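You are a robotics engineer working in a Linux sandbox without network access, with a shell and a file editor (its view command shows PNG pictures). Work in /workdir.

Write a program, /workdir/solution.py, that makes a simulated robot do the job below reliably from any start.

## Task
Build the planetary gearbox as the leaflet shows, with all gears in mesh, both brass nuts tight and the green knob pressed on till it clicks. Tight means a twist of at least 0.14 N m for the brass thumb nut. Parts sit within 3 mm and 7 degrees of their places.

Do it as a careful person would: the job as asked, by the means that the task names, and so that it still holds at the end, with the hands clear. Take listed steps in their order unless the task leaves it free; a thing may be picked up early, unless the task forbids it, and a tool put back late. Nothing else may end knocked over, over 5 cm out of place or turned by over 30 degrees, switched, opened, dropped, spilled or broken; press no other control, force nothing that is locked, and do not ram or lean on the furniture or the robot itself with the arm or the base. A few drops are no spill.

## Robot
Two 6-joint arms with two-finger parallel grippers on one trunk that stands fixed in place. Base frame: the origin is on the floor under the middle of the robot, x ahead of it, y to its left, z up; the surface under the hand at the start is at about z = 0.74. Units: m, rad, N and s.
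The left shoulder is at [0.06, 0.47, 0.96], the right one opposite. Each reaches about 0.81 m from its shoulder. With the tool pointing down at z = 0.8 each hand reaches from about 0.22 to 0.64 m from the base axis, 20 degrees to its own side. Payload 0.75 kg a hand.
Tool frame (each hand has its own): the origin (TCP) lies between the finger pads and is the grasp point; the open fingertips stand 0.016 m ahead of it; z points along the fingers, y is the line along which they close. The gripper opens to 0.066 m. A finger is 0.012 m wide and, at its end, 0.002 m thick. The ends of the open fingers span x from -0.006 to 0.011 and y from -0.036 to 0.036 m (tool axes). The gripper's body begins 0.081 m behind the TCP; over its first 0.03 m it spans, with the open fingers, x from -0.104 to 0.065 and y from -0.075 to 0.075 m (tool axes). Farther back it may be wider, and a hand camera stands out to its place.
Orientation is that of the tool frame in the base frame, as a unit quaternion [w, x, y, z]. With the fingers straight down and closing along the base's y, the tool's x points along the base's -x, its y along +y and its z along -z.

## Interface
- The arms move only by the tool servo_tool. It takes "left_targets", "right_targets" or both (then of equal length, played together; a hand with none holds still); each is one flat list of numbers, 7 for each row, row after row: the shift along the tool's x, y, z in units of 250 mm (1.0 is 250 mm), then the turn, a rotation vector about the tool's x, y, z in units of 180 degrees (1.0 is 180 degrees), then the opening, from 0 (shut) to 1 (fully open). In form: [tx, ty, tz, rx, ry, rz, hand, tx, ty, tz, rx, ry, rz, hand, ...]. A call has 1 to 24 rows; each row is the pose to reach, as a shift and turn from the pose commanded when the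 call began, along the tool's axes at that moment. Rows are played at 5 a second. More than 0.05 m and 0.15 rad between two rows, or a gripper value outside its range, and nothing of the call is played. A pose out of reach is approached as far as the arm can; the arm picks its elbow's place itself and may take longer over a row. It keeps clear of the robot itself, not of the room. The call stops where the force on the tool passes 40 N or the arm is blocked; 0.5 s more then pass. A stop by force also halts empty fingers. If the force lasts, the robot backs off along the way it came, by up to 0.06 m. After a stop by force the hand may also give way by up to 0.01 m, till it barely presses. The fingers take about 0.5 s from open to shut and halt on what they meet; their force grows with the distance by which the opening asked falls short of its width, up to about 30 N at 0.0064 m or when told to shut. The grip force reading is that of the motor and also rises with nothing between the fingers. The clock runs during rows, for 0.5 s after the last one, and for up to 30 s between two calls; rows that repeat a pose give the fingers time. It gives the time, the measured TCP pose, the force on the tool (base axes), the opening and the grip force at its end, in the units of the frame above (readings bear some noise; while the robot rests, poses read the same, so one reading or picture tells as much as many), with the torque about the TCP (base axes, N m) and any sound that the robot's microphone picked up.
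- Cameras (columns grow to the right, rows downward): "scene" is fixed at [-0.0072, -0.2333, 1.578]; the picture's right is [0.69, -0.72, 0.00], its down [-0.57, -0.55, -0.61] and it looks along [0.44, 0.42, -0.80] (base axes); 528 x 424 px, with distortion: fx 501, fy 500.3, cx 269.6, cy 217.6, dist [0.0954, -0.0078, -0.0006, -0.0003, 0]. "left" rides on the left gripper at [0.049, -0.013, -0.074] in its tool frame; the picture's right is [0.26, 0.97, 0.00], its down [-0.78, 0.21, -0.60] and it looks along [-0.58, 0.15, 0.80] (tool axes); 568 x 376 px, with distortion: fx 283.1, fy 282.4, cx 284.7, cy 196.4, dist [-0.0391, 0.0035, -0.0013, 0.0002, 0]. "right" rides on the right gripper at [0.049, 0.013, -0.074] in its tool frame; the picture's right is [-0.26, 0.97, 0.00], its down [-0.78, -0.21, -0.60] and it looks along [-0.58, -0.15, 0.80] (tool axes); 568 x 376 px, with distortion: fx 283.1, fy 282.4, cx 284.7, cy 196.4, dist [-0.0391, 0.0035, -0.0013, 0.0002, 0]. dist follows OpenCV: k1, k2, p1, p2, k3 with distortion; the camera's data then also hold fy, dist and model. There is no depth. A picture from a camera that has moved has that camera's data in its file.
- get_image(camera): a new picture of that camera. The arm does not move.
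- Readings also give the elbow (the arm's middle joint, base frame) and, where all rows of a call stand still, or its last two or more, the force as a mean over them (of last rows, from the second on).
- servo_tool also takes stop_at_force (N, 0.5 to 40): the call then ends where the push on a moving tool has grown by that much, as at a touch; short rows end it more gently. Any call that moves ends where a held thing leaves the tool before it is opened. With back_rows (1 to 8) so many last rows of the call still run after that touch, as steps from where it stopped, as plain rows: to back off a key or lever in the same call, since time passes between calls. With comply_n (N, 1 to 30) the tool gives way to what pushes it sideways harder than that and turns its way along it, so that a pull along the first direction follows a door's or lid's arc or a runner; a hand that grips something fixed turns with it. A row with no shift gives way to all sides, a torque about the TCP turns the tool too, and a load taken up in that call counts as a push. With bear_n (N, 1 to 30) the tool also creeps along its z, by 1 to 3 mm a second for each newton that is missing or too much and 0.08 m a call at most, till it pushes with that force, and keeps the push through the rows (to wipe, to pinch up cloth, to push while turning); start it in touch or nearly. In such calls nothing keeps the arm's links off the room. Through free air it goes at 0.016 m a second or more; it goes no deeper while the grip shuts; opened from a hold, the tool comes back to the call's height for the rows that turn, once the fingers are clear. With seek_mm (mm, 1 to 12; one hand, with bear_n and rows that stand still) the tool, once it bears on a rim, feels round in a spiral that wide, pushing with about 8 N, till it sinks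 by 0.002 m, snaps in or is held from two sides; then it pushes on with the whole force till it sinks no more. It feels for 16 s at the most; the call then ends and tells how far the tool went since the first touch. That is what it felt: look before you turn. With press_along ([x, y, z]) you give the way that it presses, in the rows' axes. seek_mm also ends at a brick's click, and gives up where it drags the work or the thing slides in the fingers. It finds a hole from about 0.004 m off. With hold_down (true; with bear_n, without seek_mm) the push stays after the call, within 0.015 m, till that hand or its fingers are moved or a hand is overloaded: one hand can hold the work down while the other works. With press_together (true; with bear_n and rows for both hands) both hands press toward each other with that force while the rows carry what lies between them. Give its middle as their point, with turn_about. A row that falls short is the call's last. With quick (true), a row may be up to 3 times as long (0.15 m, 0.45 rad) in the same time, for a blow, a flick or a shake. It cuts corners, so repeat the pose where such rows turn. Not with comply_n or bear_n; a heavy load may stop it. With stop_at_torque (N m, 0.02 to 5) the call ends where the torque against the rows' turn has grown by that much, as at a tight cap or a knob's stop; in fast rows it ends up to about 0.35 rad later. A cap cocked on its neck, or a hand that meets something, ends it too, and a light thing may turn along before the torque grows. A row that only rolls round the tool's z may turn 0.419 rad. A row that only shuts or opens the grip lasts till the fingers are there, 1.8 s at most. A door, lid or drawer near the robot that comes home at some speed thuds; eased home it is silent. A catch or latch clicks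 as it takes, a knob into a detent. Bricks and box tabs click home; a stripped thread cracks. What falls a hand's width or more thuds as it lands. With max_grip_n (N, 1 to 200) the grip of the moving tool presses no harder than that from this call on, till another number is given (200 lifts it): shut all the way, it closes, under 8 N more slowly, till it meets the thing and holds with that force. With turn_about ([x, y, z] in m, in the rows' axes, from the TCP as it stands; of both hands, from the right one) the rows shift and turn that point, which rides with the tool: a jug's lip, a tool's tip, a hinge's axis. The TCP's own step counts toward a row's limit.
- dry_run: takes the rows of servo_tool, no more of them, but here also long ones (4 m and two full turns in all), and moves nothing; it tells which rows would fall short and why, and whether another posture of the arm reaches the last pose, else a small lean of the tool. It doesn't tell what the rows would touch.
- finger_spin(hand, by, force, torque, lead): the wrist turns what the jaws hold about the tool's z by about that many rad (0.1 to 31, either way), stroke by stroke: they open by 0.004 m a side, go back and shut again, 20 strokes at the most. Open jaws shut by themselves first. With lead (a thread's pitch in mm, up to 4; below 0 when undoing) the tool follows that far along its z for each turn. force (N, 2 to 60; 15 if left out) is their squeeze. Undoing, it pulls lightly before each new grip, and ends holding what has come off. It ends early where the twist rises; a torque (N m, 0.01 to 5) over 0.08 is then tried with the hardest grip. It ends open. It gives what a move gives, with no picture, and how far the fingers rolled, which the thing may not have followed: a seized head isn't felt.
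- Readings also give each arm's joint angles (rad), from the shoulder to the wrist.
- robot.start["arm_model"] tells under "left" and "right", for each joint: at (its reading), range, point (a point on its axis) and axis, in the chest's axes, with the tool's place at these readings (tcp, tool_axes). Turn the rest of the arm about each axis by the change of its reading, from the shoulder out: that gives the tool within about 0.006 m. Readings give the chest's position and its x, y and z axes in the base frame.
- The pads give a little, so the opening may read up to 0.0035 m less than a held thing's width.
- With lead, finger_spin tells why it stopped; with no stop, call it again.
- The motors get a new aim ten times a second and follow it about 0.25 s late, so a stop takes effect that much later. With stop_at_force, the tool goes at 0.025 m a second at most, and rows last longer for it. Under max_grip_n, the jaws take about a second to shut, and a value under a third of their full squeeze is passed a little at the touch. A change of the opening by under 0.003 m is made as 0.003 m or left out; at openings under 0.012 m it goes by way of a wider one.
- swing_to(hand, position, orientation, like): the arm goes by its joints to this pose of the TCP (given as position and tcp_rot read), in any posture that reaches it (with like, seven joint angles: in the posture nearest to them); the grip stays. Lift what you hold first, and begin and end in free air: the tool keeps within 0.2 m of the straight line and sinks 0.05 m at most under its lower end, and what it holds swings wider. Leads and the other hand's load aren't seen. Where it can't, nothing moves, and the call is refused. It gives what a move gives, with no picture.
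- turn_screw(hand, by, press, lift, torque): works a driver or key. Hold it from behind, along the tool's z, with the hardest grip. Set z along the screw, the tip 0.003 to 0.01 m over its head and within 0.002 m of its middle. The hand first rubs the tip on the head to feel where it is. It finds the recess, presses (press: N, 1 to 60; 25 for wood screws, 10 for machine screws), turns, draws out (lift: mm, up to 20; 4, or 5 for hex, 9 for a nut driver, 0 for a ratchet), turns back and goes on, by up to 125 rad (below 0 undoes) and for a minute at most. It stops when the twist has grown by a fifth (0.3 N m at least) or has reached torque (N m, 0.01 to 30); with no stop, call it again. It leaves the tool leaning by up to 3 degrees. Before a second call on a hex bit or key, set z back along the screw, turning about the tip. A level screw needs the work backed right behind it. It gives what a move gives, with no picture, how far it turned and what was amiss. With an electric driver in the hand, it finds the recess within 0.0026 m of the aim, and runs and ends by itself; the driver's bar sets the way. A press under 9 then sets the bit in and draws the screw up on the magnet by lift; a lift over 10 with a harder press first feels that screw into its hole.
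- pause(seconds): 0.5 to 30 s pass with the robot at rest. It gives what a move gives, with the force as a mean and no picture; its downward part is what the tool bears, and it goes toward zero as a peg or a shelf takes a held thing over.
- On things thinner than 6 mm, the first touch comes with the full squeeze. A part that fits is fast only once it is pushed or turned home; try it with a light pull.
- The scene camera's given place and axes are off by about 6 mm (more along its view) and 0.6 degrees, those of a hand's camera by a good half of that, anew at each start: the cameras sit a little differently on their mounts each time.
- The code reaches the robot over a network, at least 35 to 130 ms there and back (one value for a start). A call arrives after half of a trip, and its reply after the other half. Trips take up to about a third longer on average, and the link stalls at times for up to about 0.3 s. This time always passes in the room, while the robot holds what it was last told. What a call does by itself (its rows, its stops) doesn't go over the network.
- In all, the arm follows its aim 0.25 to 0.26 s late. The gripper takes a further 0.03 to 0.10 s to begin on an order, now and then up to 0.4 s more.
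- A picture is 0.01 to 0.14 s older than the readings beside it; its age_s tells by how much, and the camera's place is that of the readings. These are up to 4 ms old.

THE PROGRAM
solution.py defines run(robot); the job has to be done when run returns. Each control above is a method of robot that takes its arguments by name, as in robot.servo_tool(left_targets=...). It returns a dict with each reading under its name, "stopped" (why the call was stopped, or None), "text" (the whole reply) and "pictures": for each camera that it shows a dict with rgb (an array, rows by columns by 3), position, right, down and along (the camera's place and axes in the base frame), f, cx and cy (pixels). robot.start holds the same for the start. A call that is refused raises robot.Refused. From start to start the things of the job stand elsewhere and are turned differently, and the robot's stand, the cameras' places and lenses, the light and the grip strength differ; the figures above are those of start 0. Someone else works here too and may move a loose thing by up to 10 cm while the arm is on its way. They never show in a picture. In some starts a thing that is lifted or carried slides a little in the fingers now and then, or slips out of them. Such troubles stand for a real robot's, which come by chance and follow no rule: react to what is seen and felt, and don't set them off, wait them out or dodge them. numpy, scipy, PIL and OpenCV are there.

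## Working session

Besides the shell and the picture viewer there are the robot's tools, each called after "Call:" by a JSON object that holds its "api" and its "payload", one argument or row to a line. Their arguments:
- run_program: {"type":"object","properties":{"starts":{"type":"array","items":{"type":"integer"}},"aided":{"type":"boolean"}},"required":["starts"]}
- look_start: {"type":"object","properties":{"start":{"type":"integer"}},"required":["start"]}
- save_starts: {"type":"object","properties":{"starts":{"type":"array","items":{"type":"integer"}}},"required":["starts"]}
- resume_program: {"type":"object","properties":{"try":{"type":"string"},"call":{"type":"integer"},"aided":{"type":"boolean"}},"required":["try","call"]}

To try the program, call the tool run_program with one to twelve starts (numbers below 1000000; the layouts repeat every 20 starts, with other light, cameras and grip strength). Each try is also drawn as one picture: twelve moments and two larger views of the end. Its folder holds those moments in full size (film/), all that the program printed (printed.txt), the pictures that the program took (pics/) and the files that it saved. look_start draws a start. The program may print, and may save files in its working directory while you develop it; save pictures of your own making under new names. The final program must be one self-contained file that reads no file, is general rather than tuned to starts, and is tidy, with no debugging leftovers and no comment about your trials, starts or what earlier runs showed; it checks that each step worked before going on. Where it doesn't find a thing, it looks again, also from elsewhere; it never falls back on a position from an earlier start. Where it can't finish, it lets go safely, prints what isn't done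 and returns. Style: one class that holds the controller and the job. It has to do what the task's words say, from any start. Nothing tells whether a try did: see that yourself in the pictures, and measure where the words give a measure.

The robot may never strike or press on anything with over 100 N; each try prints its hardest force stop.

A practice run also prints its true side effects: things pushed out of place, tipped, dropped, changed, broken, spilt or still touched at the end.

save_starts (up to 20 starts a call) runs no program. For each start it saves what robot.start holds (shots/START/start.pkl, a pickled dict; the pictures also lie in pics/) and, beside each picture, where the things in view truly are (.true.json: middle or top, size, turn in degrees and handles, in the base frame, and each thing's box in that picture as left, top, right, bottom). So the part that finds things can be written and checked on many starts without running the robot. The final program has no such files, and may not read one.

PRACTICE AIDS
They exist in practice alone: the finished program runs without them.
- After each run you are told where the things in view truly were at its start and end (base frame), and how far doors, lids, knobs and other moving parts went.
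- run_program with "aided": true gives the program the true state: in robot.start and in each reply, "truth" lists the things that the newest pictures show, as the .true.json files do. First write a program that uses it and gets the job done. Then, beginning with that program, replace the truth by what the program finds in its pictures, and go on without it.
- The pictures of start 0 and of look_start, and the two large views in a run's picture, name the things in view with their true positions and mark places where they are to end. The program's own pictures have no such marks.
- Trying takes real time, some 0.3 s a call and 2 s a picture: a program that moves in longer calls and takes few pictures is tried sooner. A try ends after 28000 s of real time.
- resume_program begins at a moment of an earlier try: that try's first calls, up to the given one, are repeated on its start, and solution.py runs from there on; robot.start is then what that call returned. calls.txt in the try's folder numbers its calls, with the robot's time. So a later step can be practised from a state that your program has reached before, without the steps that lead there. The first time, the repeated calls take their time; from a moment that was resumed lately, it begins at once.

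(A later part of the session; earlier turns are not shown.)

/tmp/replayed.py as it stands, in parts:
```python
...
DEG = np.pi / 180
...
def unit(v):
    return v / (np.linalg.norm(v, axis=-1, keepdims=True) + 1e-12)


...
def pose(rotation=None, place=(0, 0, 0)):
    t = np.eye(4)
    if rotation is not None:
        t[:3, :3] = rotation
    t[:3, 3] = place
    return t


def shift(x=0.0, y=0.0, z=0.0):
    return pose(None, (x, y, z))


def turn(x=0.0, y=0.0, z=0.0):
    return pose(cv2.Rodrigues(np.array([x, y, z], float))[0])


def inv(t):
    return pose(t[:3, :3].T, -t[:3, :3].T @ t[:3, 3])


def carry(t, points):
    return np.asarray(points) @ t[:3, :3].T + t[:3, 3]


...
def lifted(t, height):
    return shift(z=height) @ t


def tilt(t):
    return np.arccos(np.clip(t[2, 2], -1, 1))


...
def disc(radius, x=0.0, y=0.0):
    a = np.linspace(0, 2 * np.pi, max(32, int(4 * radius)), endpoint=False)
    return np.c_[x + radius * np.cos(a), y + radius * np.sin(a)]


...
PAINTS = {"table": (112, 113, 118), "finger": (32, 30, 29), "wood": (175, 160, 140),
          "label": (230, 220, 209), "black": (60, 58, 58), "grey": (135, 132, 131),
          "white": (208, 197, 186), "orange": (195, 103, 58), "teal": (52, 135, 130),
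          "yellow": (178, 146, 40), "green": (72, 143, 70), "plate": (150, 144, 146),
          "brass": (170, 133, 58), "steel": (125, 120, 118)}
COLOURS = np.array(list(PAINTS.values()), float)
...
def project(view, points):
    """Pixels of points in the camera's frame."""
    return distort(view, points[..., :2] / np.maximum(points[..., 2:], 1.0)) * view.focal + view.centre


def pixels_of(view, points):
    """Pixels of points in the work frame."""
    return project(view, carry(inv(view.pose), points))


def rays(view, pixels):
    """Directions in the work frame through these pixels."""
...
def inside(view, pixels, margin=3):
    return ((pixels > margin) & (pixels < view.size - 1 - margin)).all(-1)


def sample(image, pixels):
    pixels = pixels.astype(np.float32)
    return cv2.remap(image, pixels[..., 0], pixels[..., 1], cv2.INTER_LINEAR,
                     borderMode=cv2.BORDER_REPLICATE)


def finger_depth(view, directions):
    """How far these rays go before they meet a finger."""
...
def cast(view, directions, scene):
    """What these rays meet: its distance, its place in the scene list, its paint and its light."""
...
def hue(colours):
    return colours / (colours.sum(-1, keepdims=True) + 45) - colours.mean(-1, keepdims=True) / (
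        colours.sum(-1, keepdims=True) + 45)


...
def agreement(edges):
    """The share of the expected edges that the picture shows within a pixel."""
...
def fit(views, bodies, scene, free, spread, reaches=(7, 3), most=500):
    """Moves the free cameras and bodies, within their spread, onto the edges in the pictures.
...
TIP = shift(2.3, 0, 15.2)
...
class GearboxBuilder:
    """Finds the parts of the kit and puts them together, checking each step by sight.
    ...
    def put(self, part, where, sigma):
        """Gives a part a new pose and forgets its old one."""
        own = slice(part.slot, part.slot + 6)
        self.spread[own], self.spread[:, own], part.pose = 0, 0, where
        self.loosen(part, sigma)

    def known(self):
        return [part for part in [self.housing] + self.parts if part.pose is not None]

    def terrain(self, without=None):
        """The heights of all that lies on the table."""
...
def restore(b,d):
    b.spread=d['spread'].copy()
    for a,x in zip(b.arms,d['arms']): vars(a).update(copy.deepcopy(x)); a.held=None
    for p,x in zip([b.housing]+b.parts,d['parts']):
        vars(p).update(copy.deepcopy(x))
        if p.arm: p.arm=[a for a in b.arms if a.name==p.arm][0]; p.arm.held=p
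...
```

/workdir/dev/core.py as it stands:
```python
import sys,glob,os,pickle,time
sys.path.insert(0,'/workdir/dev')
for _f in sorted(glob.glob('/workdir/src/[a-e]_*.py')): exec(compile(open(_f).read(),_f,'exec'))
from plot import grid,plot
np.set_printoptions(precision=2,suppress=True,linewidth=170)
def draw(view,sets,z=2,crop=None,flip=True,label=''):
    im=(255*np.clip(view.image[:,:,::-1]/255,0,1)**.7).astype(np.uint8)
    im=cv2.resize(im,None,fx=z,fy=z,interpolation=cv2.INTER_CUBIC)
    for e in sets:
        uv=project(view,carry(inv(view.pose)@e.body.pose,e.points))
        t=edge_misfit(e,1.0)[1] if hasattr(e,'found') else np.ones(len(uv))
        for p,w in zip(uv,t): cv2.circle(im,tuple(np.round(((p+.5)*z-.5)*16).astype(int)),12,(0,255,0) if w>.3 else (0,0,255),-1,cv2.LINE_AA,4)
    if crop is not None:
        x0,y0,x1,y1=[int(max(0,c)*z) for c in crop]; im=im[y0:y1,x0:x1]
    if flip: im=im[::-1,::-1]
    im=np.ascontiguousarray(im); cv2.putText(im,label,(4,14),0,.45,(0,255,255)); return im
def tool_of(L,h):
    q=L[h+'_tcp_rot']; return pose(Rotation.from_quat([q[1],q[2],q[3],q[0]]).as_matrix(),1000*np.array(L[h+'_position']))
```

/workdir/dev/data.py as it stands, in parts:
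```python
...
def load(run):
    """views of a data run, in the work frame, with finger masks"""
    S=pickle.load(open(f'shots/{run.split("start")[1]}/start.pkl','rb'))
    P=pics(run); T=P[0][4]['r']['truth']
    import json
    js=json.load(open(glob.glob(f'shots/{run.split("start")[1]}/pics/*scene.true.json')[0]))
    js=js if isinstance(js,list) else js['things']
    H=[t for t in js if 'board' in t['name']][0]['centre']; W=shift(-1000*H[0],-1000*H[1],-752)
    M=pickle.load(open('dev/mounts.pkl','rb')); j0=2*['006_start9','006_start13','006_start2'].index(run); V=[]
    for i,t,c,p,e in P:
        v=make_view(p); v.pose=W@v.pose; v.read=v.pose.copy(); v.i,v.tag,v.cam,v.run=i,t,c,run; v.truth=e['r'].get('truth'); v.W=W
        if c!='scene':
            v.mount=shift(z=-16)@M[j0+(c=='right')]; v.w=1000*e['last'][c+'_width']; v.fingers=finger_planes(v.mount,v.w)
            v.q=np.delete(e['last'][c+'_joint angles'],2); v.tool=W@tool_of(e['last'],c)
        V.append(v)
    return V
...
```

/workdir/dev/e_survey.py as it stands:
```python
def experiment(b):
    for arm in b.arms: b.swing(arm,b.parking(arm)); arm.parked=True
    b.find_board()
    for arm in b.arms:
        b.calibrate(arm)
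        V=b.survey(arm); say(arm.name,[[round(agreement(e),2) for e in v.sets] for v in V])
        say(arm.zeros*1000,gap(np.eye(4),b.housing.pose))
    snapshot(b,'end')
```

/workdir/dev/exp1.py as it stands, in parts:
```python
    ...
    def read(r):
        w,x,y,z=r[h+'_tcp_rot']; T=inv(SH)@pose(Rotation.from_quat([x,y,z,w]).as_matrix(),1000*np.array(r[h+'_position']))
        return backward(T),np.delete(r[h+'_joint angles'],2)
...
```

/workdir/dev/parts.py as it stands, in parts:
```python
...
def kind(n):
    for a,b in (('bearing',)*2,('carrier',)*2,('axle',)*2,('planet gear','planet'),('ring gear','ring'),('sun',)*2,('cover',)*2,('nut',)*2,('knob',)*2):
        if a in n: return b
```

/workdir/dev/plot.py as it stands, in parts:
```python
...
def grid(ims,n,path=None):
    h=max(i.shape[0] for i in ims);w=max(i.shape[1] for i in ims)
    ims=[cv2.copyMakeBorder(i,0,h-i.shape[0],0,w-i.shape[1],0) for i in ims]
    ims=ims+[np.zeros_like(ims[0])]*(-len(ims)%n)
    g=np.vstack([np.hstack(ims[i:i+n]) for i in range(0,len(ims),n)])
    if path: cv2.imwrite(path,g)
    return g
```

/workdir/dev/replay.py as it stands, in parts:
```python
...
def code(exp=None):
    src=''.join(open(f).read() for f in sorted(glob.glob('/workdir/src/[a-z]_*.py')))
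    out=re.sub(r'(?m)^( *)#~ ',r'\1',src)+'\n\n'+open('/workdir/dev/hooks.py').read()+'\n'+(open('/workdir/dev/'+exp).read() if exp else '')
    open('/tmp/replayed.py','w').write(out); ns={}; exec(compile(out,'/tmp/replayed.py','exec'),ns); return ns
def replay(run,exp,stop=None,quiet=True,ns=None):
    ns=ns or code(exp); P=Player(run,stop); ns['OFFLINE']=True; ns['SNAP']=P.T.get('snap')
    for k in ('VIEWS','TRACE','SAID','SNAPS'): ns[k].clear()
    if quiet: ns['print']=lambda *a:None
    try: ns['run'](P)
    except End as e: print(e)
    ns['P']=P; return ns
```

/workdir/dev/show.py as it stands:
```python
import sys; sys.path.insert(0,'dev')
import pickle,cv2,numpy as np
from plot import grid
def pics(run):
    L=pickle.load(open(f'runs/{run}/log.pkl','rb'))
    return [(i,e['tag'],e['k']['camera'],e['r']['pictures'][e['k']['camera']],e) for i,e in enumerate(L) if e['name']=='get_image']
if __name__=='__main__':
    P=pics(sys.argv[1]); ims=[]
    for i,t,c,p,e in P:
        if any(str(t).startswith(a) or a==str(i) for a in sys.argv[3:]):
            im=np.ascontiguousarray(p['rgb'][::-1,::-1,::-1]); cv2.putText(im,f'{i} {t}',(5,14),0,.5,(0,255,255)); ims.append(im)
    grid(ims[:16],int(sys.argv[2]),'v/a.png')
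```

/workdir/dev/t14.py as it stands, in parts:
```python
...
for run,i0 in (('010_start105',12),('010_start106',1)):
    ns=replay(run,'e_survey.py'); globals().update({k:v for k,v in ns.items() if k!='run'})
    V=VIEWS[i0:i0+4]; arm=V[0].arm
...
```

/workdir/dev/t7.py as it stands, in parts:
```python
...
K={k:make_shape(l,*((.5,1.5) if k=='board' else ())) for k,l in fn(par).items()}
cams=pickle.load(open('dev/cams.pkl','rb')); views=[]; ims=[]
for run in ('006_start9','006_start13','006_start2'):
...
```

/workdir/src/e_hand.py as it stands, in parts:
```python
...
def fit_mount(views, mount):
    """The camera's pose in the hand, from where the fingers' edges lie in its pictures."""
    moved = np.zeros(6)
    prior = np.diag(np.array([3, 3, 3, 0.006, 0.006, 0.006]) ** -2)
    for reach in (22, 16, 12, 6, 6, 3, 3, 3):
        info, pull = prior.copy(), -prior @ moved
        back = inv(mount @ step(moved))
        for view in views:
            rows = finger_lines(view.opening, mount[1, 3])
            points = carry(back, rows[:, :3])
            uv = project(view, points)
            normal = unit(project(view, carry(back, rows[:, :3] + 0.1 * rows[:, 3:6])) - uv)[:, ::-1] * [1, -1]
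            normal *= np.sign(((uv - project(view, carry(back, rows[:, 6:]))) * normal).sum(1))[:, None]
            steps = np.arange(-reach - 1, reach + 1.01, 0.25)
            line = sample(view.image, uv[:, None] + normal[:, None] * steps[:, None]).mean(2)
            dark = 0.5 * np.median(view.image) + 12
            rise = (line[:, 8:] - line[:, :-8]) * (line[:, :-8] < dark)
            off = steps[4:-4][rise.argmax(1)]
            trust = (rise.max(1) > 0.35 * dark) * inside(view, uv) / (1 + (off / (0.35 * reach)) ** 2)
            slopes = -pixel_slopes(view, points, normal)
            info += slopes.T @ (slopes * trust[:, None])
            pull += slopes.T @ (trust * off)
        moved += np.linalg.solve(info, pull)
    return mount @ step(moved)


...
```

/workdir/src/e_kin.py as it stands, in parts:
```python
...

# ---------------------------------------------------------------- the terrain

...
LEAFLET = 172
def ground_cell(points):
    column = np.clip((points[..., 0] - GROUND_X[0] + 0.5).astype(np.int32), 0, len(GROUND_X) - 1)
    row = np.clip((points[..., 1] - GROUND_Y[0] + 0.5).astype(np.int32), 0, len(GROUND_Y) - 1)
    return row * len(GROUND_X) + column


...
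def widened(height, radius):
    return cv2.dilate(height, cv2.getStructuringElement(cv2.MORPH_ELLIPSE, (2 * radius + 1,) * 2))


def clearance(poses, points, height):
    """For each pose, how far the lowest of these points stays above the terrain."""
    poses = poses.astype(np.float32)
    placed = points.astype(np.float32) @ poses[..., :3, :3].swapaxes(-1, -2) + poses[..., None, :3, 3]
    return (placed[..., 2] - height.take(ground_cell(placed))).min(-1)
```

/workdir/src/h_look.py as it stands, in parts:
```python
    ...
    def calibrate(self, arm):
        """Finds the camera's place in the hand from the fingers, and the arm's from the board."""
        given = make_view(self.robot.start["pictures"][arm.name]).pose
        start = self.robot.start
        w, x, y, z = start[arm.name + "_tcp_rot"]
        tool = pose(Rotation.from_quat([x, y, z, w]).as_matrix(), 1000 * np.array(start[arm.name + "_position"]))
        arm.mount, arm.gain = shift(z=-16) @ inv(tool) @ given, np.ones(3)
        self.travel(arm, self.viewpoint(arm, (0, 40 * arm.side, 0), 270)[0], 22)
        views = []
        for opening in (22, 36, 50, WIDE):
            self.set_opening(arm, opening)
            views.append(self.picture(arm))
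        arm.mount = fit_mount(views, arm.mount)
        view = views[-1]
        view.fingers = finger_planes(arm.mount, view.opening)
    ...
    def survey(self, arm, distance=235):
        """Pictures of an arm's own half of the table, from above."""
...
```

View /workdir/v/a.png

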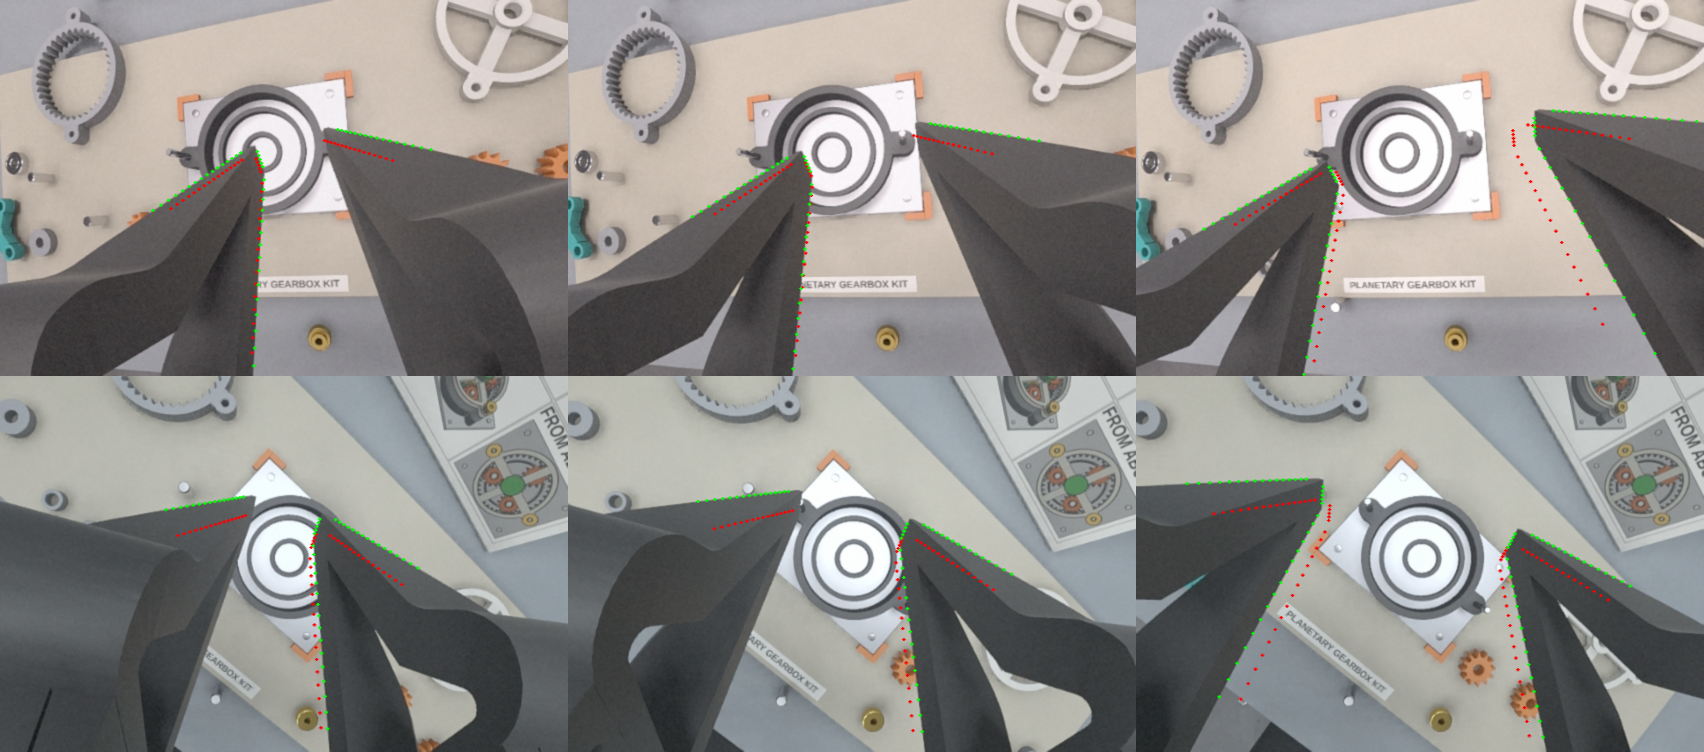

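```bash
cd /workdir; python - <<'E'
s=open('src/e_hand.py').read()
s=s.replace("np.array([3, 3, 3, 0.006, 0.006, 0.006]) ** -2","np.array([4, 4, 5, 0.006, 0.006, 0.006]) ** -2").replace("(22, 16, 12, 6, 6, 3, 3, 3)","(36, 26, 18, 12, 6, 6, 3, 3, 3)")
open('src/e_hand.py','w').write(s)
s=open('src/h_look.py').read()
s=s.replace("shift(z=-16) @ inv(tool) @ given","inv(tool @ TIP) @ given")
open('src/h_look.py','w').write(s)
E
cat > dev/mkviews.py <<'E'
from replay import *
out={}
for d in sorted(glob.glob('/workdir/runs/010_*')):
    run=os.path.basename(d); ns=replay(run,'e_survey.py'); V=ns['VIEWS']; b=ns['B']; V=V[4:12]+V[15:23]
    truth={}
    for l in [ns['P'].start]+[l[2] for l in ns['P'].T['log']]:
        for t in l.get('truth') or []: truth[(t['name'],round(t['centre'][0],2),round(t['centre'][1],2))]=t
    T=[]
    for t in truth.values():
        if not any(u['name']==t['name'] and np.linalg.norm(np.subtract(u['centre'],t['centre']))<.004 for u in T): T.append(t)
    H=[t for t in T if 'housing' in t['name']][0]['centre']
    for t in T: t['at']=1000*(np.array(t['centre'])-[H[0],H[1],.752])
    out[run]=dict(views=[{k:(x.astype(np.float16) if k=='image' else x) for k,x in vars(v).items() if k not in('sets','arm','scores')} for v in V],truth=T,housing=b.housing.pose,snap=ns['SNAPS'][-1][2])
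    print(run,len(T),[round(float(np.mean([ns['agreement'](e) for e in v.sets])),2) for v in V][::3],[a.mount[:3,3].round(1) for a in b.arms])
pickle.dump(out,open('/workdir/dev/survey.pkl','wb'))
E
python dev/mkviews.py; cat > dev/t15.py <<'E'
from core import *
D=pickle.load(open('dev/survey.pkl','rb')); rows=[]
for run,d in D.items():
    V=[Record(**v) for v in d['views']]
    for t in d['truth']:
        if 'axle' in t['name'] or 'bearing' in t['name']:
            c=[]
            for v in V:
                uv=pixels_of(v,t['at']); 
                if inside(v,uv,18) and np.isinf(finger_depth(v,rays(v,uv[None])))[0] and np.linalg.norm(v.pose[:3,3]-t['at'])<340:
                    c.append(cv2.resize((255*(cv2.getRectSubPix(v.image.astype(np.float32),(44,44),tuple(uv))[:,:,::-1]/255)**.8).astype(np.uint8),(88,88),interpolation=cv2.INTER_CUBIC))
            c=(c+[np.zeros((88,88,3),np.uint8)]*5)[:5]; im=np.ascontiguousarray(np.hstack(c)); cv2.putText(im,f"{run[-3:]} t{t['tilt']:.0f}",(2,10),0,.35,(0,255,255)); rows.append(im)
grid(rows,4,'v/a.png')
E
python dev/t15.py
```

```text
010_start100 17 [0.78, 0.76, 0.69, 0.73, 0.68, 0.78] [array([ 42.9, -12.8, -91.1]), array([ 42.6,   9.4, -86.9])]
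010_start101 18 [0.74, 0.64, 0.69, 0.75, 0.79, 0.76] [array([ 44.7, -11.9, -85.8]), array([ 47.9,  17. , -93. ])]
010_start102 18 [0.74, 0.71, 0.68, 0.72, 0.81, 0.76] [array([ 47.8, -14.3, -94.9]), array([ 44.3,  11.5, -87.4])]
010_start103 18 [0.75, 0.71, 0.64, 0.74, 0.77, 0.77] [array([ 45.7, -12.3, -87.2]), array([ 44.6,  12.8, -86.2])]
010_start104 17 [0.79, 0.78, 0.63, 0.77, 0.74, 0.74] [array([ 42.7, -12.3, -88.8]), array([ 46.9,  12.3, -90.5])]
010_start105 18 [0.72, 0.7, 0.62, 0.72, 0.49, 0.76] [array([ 48.5, -13. , -91.7]), array([ 40.9,   8.7, -79. ])]
010_start106 17 [0.81, 0.69, 0.72, 0.85, 0.77, 0.78] [array([ 40.2, -11.7, -86.4]), array([ 45.6,  16.3, -92.6])]
010_start107 17 [0.77, 0.74, 0.64, 0.72, 0.57, 0.77] [array([ 43.8, -12.5, -87.3]), array([ 43.3,  13.2, -88.9])]
010_start108 18 [0.72, 0.66, 0.63, 0.68, 0.75, 0.72] [array([ 46.3, -13.7, -92.7]), array([ 44.2,  15. , -90.6])]
010_start109 18 [0.79, 0.77, 0.72, 0.8, 0.68, 0.77] [array([ 41.8, -12.5, -86.5]), array([ 44. ,  15. , -87.3])]
```

View /workdir/v/a.png

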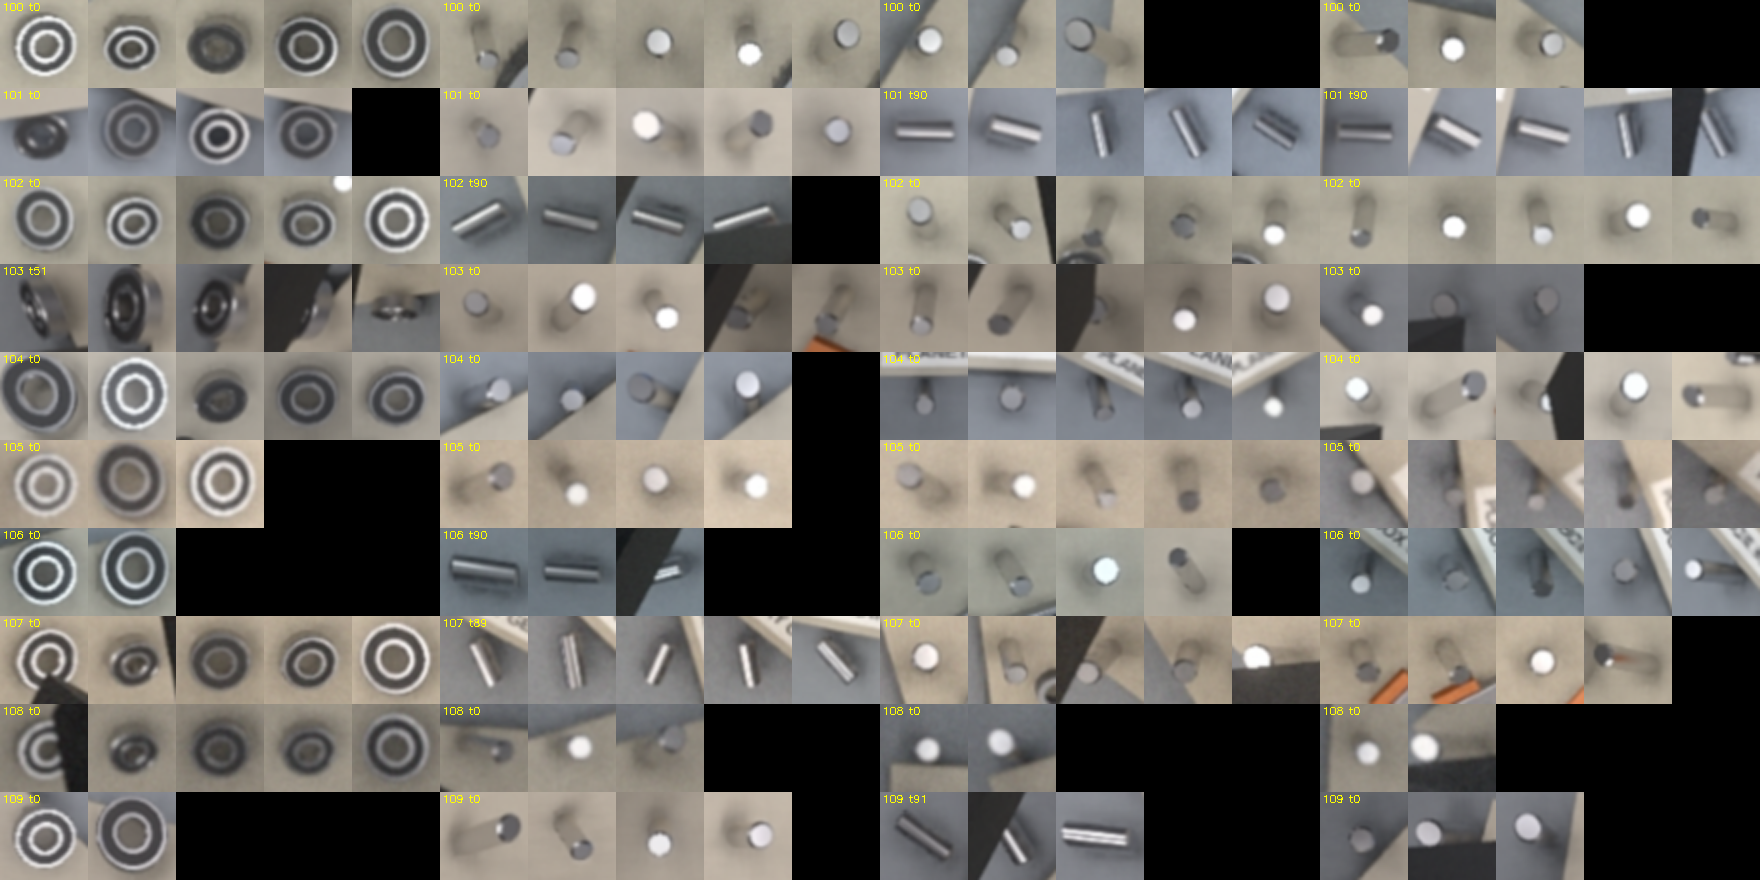

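```bash
cd /workdir; cat > src/e_search.py <<'E'
# ---------------------------------------------------------------- searching

NEAR_EDGE = -212
PLAN = np.stack(np.meshgrid(np.arange(NEAR_EDGE, LEAFLET, 1.5), np.arange(-500, 501, 1.5)), -1)
# For each kind: the paint that gives it away, and the rings (height, inner and outer radius) it fills.
CUES = {"ring": (None, [(12, 46, 54)]), "cover": (None, [(9, 47, 54)]), "carrier": ("teal", [(12, 0, 24)]),
        "sun": ("yellow", [(16, 0, 17)]), "planet": ("orange", [(12, 0, 16)]), "knob": ("green", [(12, 0, 15)]),
        "nut": ("brass", [(10, 0, 10)]), "bearing": (None, [(8, 5, 12)]), "axle": (None, [(24, 0, 4.5), (7, 0, 7)])}
# The turn about its own axis after which a kind looks the same; 0 for a round one.
PERIODS = {"bearing": 0, "carrier": 120 * DEG, "axle": 0, "planet": 30 * DEG, "ring": np.pi, "sun": 30 * DEG,
           "cover": np.pi, "nut": 0, "knob": 0}
TWO_FACED = ("bearing", "axle", "planet", "ring")


def grown(mask, radius):
    return widened(mask.astype(np.uint8), radius) > 0


def read_floor(view, board):
    """Notes, at half size, where a picture shows the bare floor's place and how odd it looks there."""
    colours = view.image[::2, ::2] / view.gain
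    uv = 2 * np.stack(np.meshgrid(*map(np.arange, colours.shape[1::-1])), -1)
    directions = rays(view, uv.reshape(-1, 2))
    depth, owner, paint, light = (a.reshape(uv.shape[:2]) for a in cast(view, directions, [board]))
    x = view.pose[0, 3] + depth * directions[:, 0].reshape(depth.shape)
    ratio, bare = np.log(colours + 8), np.zeros(depth.shape, bool)
    for name in ("table", "wood"):
        region = ~grown((paint != list(PAINTS).index(name)) | (light < 0.9) | (x < NEAR_EDGE) | (x > LEAFLET), 1)
        if region.sum() > 200:
            ratio[region] -= np.median(ratio[region], 0)
            bare |= region
    view.hues, view.open = hue(colours), ~grown(owner == -2, 2) & (x < LEAFLET + 8)
    view.brackets = grown(paint == list(PAINTS).index("orange"), 2)
    view.bare = bare & view.open & ~grown(np.linalg.norm(view.hues, axis=2) > 0.14, 3)
    ratio[~view.bare] = 0
    ratio -= (cv2.medianBlur(np.clip(128 + 200 * ratio, 0, 255).astype(np.uint8), 41) - 128.0) / 200
    tint = np.linalg.norm(ratio - ratio.mean(2, keepdims=True), axis=2)
    view.odd = np.clip((np.abs(ratio.mean(2)) + 2 * tint - 0.07) / 0.22, 0, 1)


def likeness(view, paint, others):
    """How much each pixel looks like an unknown part of this paint, and which pixels can tell."""
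    taken = np.zeros(view.odd.shape, bool)
    for body in others:
        if paint is None or np.linalg.norm(hue(COLOURS[body.shape.paints.max()]) - hue(np.array(PAINTS[paint]))) < 0.1:
            points = carry(inv(view.pose) @ body.pose, body.shape.cloud)
            uv = project(view, points)
            u, v = (uv[inside(view, uv, 1) & (points[:, 2] > 15)] / 2 + 0.5).astype(int).T
            taken[v, u] = True
    free = ~grown(taken, 2)
    if paint is None:
        return view.odd * free, view.bare
    wanted = hue(np.array(PAINTS[paint], float))
    along = view.hues @ unit(wanted)
    across = np.linalg.norm(view.hues - along[..., None] * unit(wanted), axis=2)
    like = np.clip(along / np.linalg.norm(wanted) / 0.3 - 1.3, 0, 1) * np.clip(4 - 10 * across / np.maximum(along, 0.01), 0, 1)
    return like * free * ~view.brackets, view.open


def clues(kind, views, others, ground):
    """The likeliest places for a part of this kind: (strength, x, y, number of the cue)."""
    paint, rings = CUES[kind]
    likes = [np.dstack([like * valid, valid]).astype(np.float32)
             for like, valid in (likeness(view, paint, others) for view in views)]
    floor = np.minimum(widened(ground, 0 if kind == "axle" else 6).take(ground_cell(PLAN)), 0)
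    found = []
    for number, (height, inner, outer) in enumerate(rings):
        points, total = np.dstack([PLAN, floor + height]), 0
        for view, like in zip(views, likes):
            local = carry(inv(view.pose), points).astype(np.float32)
            uv = project(view, local)
            weight = inside(view, uv) * (local[..., 2] > 15) * np.minimum(250 / np.linalg.norm(local, axis=2), 1.3) ** 4
            total = total + sample(like, uv / 2) * weight[..., None]
        line = 1.5 * np.arange(-int(outer / 1.5) - 7, int(outer / 1.5) + 8)
        r = np.hypot(*np.meshgrid(line, line))
        means = []
        for mask in ((r >= inner) & (r <= outer), (r > outer + 3) & (r < outer + 9)):
            sums = cv2.filter2D(total, -1, mask / mask.sum())
            means.append(sums[..., 0] / (sums[..., 1] + 0.15))
        cue = (means[0] - (0.2 if paint else 0.7) * means[1]).astype(np.float32)
        peaks = (cue >= widened(cue, int(min(outer, 20) / 1.5) + 3)) & (cue > 0.08)
        found += [(cue[i, j], *PLAN[i, j], number) for i, j in zip(*np.nonzero(peaks))]
    return sorted(found, reverse=True)


def attitudes(kind, cue):
    """The turns in which a part may lie, in two groups, the usual ones first."""
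    period = PERIODS[kind]
    spins = np.arange(0, period - 0.01, 15 * DEG) if period else [0]

    def tipped(tilts, count, spins):
        return [turn(z=a) @ turn(y=t * DEG) @ turn(z=s - a) for t in tilts for s in spins
                for a in np.arange(count if t % 180 else 1) * 2 * np.pi / count]

    if kind == "axle":
        return ([np.eye(4)], []) if cue == 0 else (tipped([90], 12, [0])[:6], [])
    if kind in ("ring", "cover"):
        return tipped([0], 1, spins), tipped([180] * (kind == "cover"), 1, spins) + tipped([18], 4, spins[::2])
    if kind == "carrier":
        return tipped([0], 1, spins), tipped([25], 6, spins[::2]) + tipped([180], 1, spins)
    odd = {"sun": [30, 65, 90, 117], "nut": [28, 55, 90, 140], "knob": [28, 55, 90, 150]}.get(kind, [28, 55, 90])
    return tipped([0] if kind in TWO_FACED + ("sun",) else [0, 180], 1, spins), tipped(odd, 8, spins[:1])


def hold_on(shape, where, height):
    """How far a shape at this pose floats above the terrain."""
    return float(clearance(where, shape.cloud, height))


def judge(sets):
    """How well the pictures bear a fit out: the share of its edges that they show, less for few edges."""
    counts = np.array([len(e.uv) for e in sets])
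    return float(np.dot([agreement(e) for e in sets], counts) / (counts.sum() + 15))


def best_pose(kind, shape, clue, views, scene, height):
    """Tries a part's attitudes at a clue; returns the best fit's score and pose."""
    _, x, y, cue = clue
    spot = np.array([x, y, height.take(ground_cell(np.array([x, y]))) + 8])
    probes = spot + np.c_[disc(min(shape.hi[0], 45)), np.zeros(len(disc(min(shape.hi[0], 45))))]
    shown = [(inside(v, pixels_of(v, probes)) & np.isinf(finger_depth(v, unit(probes - v.pose[:3, 3])))).mean()
             * min(1.0, 230 / np.linalg.norm(spot - v.pose[:3, 3])) ** 1.5 for v in views]
    views = [views[k] for k in np.argsort(shown)[::-1][:4] if shown[k] > 0.15]
    scene = [body for body in scene if body.kind == "board" or np.linalg.norm(body.pose[:2, 3] - spot[:2]) < 140]
    body, trials = Record(kind=kind, shape=shape), []

    def attempt(where, views, reaches, turning):
        body.pose = where
        spread = np.diag([4, 4, 3, turning, turning, 0.25 if PERIODS[kind] else 0]) ** 2
        sets = fit(views, [body], scene + [body], [body], spread, reaches, 110)[2]
        afloat = max(0.0, abs(hold_on(shape, body.pose, height)) - 1.5)
        return judge(sets) / (1 + (afloat / 5) ** 2), body.pose

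    for group in attitudes(kind, cue):
        for attitude in group:
            where = shift(x, y) @ attitude @ shift(z=-shape.middle[2] * (0.75 if kind == "sun" else 1))
            where = lifted(where, -hold_on(shape, where, height))
            trials.append(attempt(where, views[:2], (8, 4), 0.02 if kind == "axle" and cue == 0 else 0.25))
        trials.sort(key=lambda trial: -trial[0])
        best = max((attempt(where, views, (4, 2.5), 0.1) for _, where in trials[:3]), key=lambda trial: trial[0])
        if best[0] > 0.6:
            break
    return best


E
python - <<'E'
s=open('/workdir/src/e_kin.py').read()
i=s.index('# ---------------------------------------------------------------- the terrain')
open('/workdir/src/e_kin.py','w').write(s[:i]); open('/workdir/src/e_land.py','w').write(s[i:])
E
cat > dev/t16.py <<'E'
from replay import *
import time
ns=code(); globals().update({k:v for k,v in ns.items() if k not in('run','print')})
D=pickle.load(open('dev/survey.pkl','rb'))
NAME={'bearing':'bearing','carrier':'carrier','axle':'axle','planet':'planet gear','ring':'ring','sun':'sun','cover':'cover','nut':'nut','knob':'knob'}
class R: start=pickle.load(open('runs/010_start100/tape.pkl','rb'))['start']
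b=GearboxBuilder(R)
for run in sys.argv[1:]:
    d=D['010_start'+run]; V=[Record(**v) for v in d['views']]; restore(b,d['snap']); t0=time.time()
    for v in V: v.image=v.image.astype(np.float32); read_floor(v,b.board)
    print(run,'floor',round(time.time()-t0,1))
    for kind in CUES:
        t0=time.time(); C=clues(kind,V,b.known(),b.ground); t1=time.time(); P=[p for p in b.parts if p.kind==kind]; H=b.terrain()
        F=[best_pose(kind,b.shapes[kind],c,V,b.scene(),H)+(c,) for c in C[:len(P)+(6 if kind=='axle' else 1)]]
        T=[t for t in d['truth'] if NAME[kind] in t['name']]; line=''; F.sort(key=lambda f:-f[0]); n=0
        for k,(sc,w,c) in enumerate(F):
            m=carry(w,b.shapes[kind].middle); t=min(T,key=lambda t:np.linalg.norm(t['at']-m)); e=np.linalg.norm(t['at']-m)
            line+=f" [{c[0]:.2f} {sc:.2f}"+(f" e{e:.1f} t{tilt(w)/DEG:.0f}/{t['tilt']:.0f}]" if e<15 else " x]")
            if k<len(P): b.put(P[k],w,np.ones(6))
        print(f'  {kind:8s}{t1-t0:.1f}+{time.time()-t1:.1f}s',line)
E
python dev/t16.py 100 101
```

```text
100 floor 1.6
  ring    0.3+1.6s  [0.58 0.60 e0.6 t0/0] [0.66 0.14 x]
  cover   0.3+1.8s  [0.69 0.71 e1.1 t0/0] [0.35 0.13 x]
  carrier 0.3+0.3s  [0.58 0.69 e12.7 t16/16]
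  sun     0.3+1.5s  [0.87 0.44 e0.5 t29/30] [0.41 0.07 x]
  planet  0.3+1.3s  [0.84 0.61 e0.9 t1/0] [0.87 0.61 e0.8 t0/0] [0.91 0.54 e0.7 t21/22] [0.08 0.07 x]
  knob    0.3+0.1s  [0.94 0.67 e0.9 t176/0]
  nut     0.3+0.2s  [0.93 0.66 e1.4 t3/0] [0.91 0.61 e0.1 t2/0]
  bearing 0.4+0.7s  [0.78 0.62 e1.0 t5/0] [0.63 0.25 x]
  axle    0.7+1.1s  [0.63 0.58 e0.8 t1/0] [0.78 0.57 e0.6 t2/0] [0.80 0.53 e0.9 t1/0] [0.73 0.36 e3.4 t76/0] [0.74 0.27 e3.6 t109/0] [0.71 0.26 x] [0.69 0.25 e6.2 t95/0] [0.63 0.21 x] [0.75 0.04 x]
101 floor 1.8
  ring    0.4+2.7s  [0.54 0.43 e0.6 t0/0] [0.68 0.07 x]
  cover   0.4+2.1s  [0.69 0.69 e0.8 t0/0] [0.26 0.14 x]
  carrier 0.4+0.4s  [0.55 0.63 e13.7 t0/0]
  sun     0.4+1.6s  [0.82 0.56 e0.5 t1/0] [0.32 0.06 x]
  planet  0.4+1.5s  [0.86 0.62 e0.9 t1/0] [0.85 0.61 e1.0 t1/0] [0.89 0.58 e0.5 t0/0] [0.13 0.07 x]
  knob    0.4+0.1s  [0.92 0.63 e1.0 t154/24]
  nut     0.4+0.8s  [0.82 0.64 e1.0 t178/180] [0.85 0.59 e0.7 t51/51]
  bearing 0.4+1.4s  [0.71 0.55 e1.0 t5/0] [0.61 0.29 x]
  axle    0.8+1.2s  [0.78 0.52 e0.8 t2/0] [0.64 0.41 e0.9 t105/90] [0.70 0.30 x] [0.63 0.29 x] [0.77 0.25 e8.4 t88/0] [0.64 0.19 x] [0.69 0.18 x] [0.65 0.11 x] [0.65 0.06 x]
```

```bash
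cd /workdir; cat > dev/t17.py <<'E'
from data import *
ims=[]
for run in ('006_start9','006_start2','006_start13'):
    V=load(run)
    C=pickle.load(open('dev/cams.pkl','rb'))
    for v in V:
        if 'axle' in str(v.tag) and v.truth:
            A=[t for t in v.truth if 'axle' in t['name']]
            if not A: continue
            P=[carry(v.W,1000*np.array(t['centre'])) for t in A]; k=np.argmin([np.linalg.norm(p-v.pose[:3,3]) for p in P]); uv=pixels_of(v,P[k])
            if not inside(v,uv,5) or 'far' in v.tag: continue
            im=cv2.resize((255*(cv2.getRectSubPix(v.image,(130,130),tuple(uv))[:,:,::-1]/255)**.8).astype(np.uint8),(260,260),interpolation=cv2.INTER_CUBIC); cv2.putText(im,f"{run[9:]} {v.tag[:4]} t{A[k]['tilt']:.0f}",(2,12),0,.45,(0,255,255)); ims.append(im)
grid(ims[:28],7,'v/a.png')
E
python dev/t17.py
```

```text
(no output)
```

View /workdir/v/a.png

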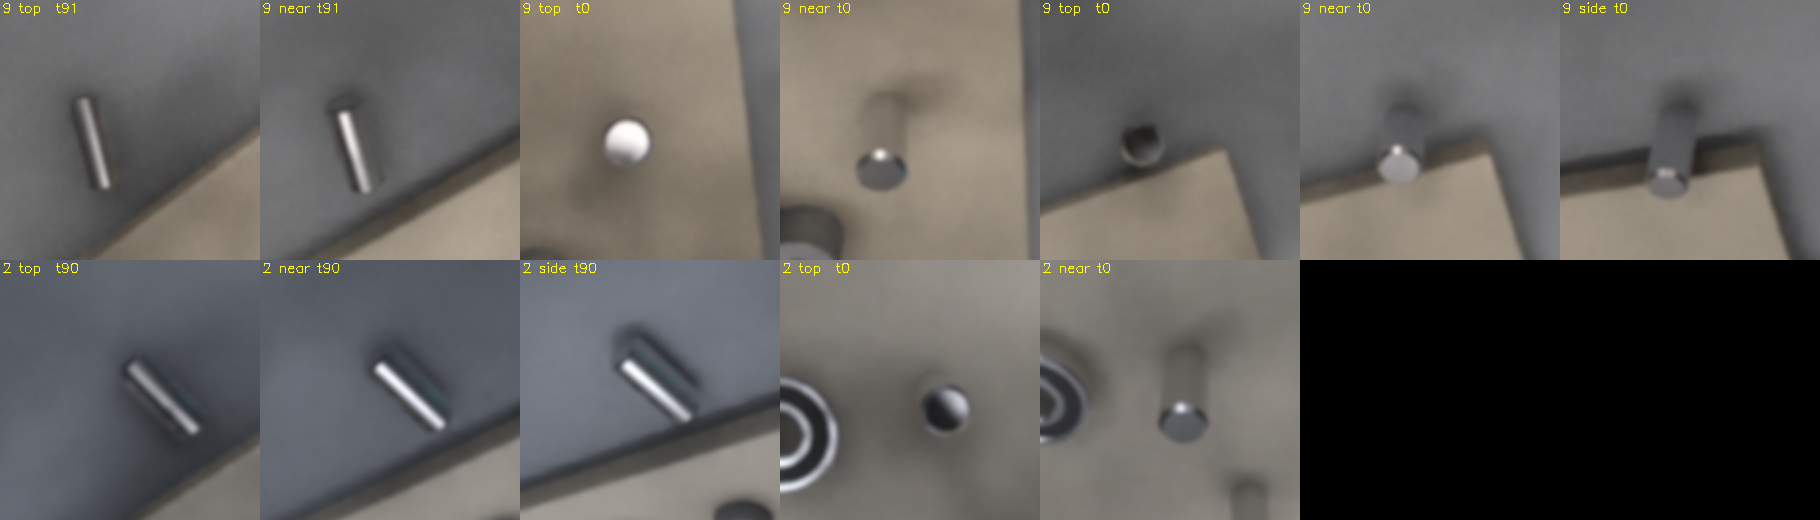

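```bash
cd /workdir; cat > dev/t18.py <<'E'
from replay import *
ns=code(); globals().update({k:v for k,v in ns.items() if k not in('run','print')})
D=pickle.load(open('dev/survey.pkl','rb'))
class R: start=pickle.load(open('runs/010_start100/tape.pkl','rb'))['start']
b=GearboxBuilder(R); d=D['010_start101']; V=[Record(**v) for v in d['views']]; restore(b,d['snap']); ims=[]
for v in V[:8]:
    v.image=v.image.astype(np.float32); read_floor(v,b.board); l,ok=likeness(v,None,b.known())
    ims+=[(255*(v.image[::2,::2,::-1]/255)**.8).astype(np.uint8),(255*np.dstack([l*ok+.4*~ok,l*ok,l*ok])).astype(np.uint8)]
g=grid(ims,4); cv2.imwrite('v/a.png',cv2.resize(g,None,fx=1.5,fy=1.5))
E
python dev/t18.py
```

```text
(no output)
```

View /workdir/v/a.png

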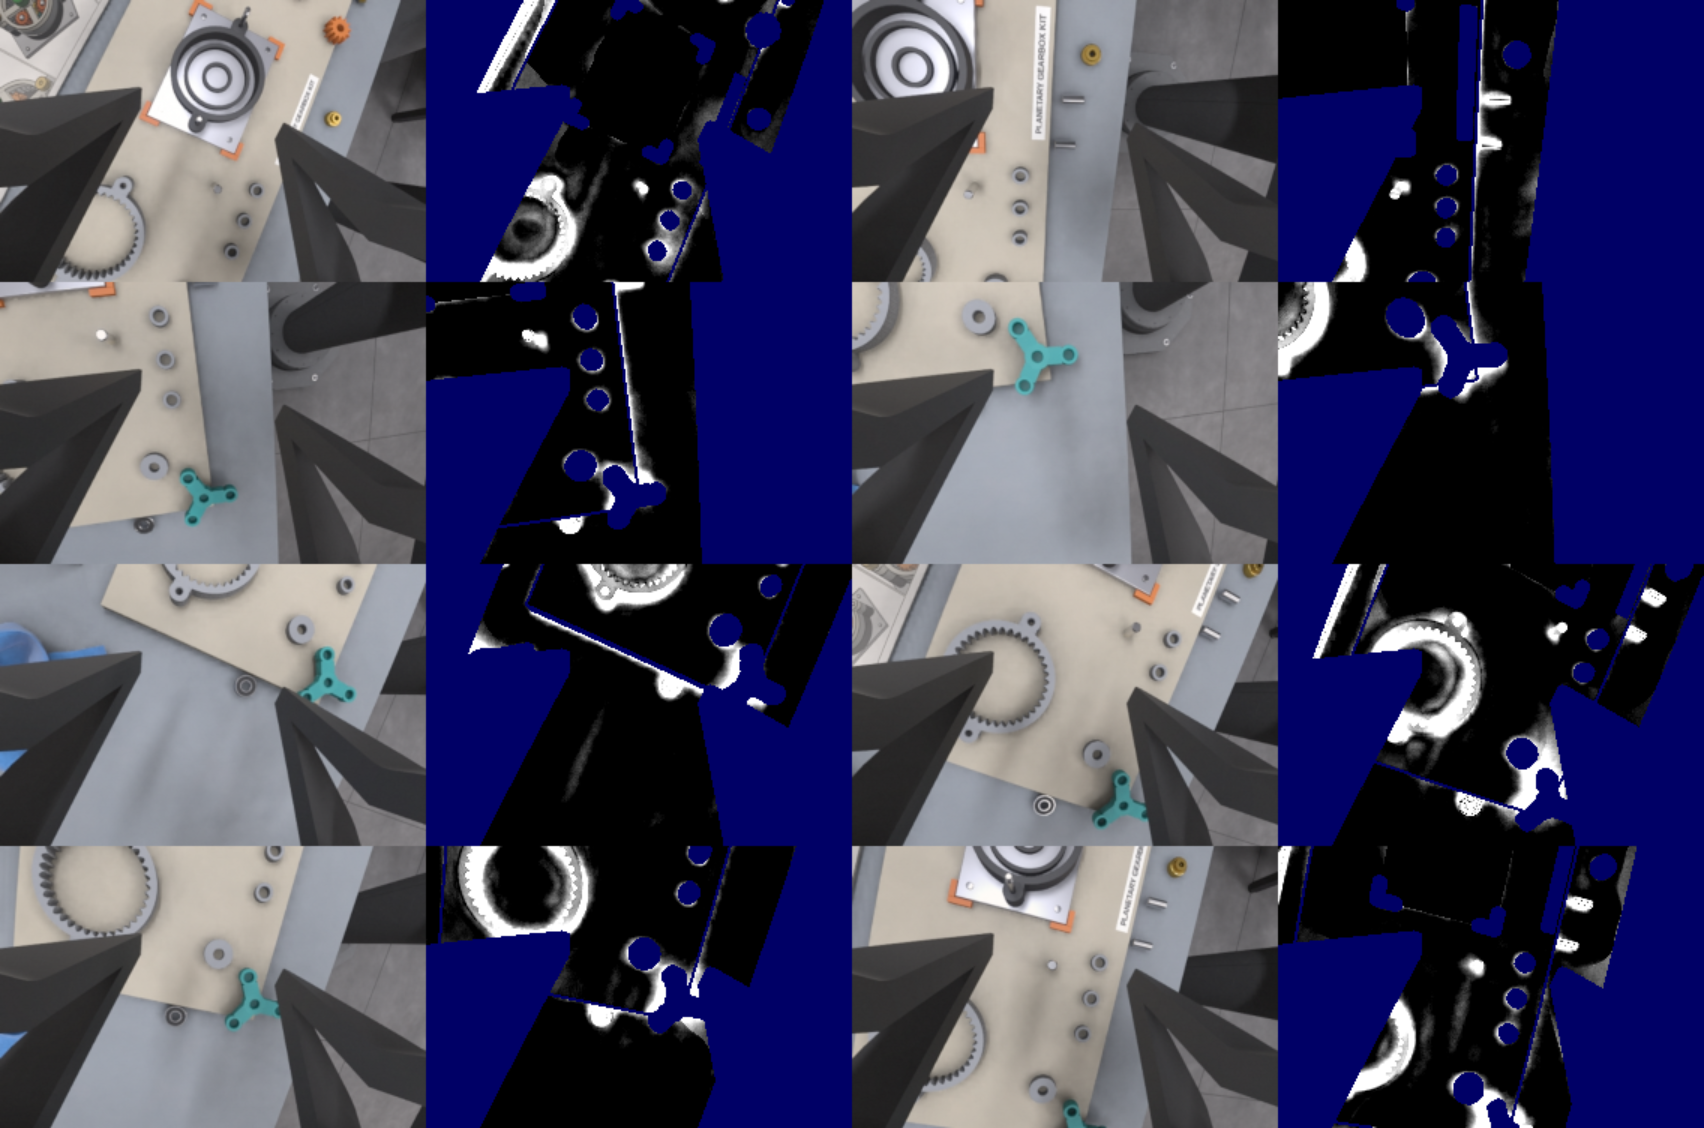

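```bash
cd /workdir; python - <<'E'
import pickle,json,glob,numpy as np
for s in range(20):
    o={}
    for f in glob.glob(f'shots/{s}/pics/*.true.json'):
        js=json.load(open(f)); js=js if isinstance(js,list) else js['things']
        for t in js: o[t['name']]=t
    H=np.array(o['black gearbox housing']['centre'])
    print(s,[(n,(1000*(np.array(t['centre'])-H)).round().tolist()[:2],t.get('yaw'),t.get('size')) for n,t in o.items() if not any(k in n for k in('gear','axle','nut','knob','bearing','carrier'))])
D=pickle.load(open('dev/survey.pkl','rb'))
for r,d in D.items(): print(r,[(t['name'],t['at'].round().tolist(),t.get('yaw'),t.get('size')) for t in d['truth'] if not any(k in t['name'] for k in('gear','axle','nut','knob','bearing','carrier'))])
E
```

```text
0 []
1 []
2 []
3 []
4 []
5 []
6 []
7 []
8 []
9 []
10 []
11 []
12 []
13 []
14 []
15 []
16 []
17 []
18 []
19 []
010_start100 [('blue cloth', [184.0, 445.0, 11.0], None, None)]
010_start101 [('leaflet', [256.0, 76.0, 121.0], -92.0, [0.42, 0.193, 0.265]), ('blue cloth', [184.0, 445.0, 11.0], None, None)]
010_start102 [('blue cloth', [184.0, 445.0, 11.0], None, None), ('leaflet', [289.0, 0.0, 121.0], -90.0, [0.42, 0.193, 0.265])]
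010_start103 [('blue cloth', [184.0, 445.0, 11.0], None, None), ('leaflet', [285.0, -46.0, 121.0], -79.0, [0.42, 0.193, 0.265])]
010_start104 [('blue cloth', [184.0, 445.0, 11.0], None, None)]
010_start105 [('blue cloth', [184.0, 445.0, 11.0], None, None), ('leaflet', [293.0, -26.0, 121.0], -90.0, [0.42, 0.193, 0.265])]
010_start106 [('blue cloth', [184.0, 445.0, 11.0], None, None)]
010_start107 [('blue cloth', [184.0, 445.0, 11.0], None, None)]
010_start108 [('blue cloth', [184.0, 445.0, 11.0], None, None), ('leaflet', [303.0, 22.0, 121.0], -91.0, [0.42, 0.193, 0.265])]
010_start109 [('blue cloth', [184.0, 445.0, 11.0], None, None), ('leaflet', [304.0, -49.0, 121.0], -94.0, [0.42, 0.193, 0.265])]
```

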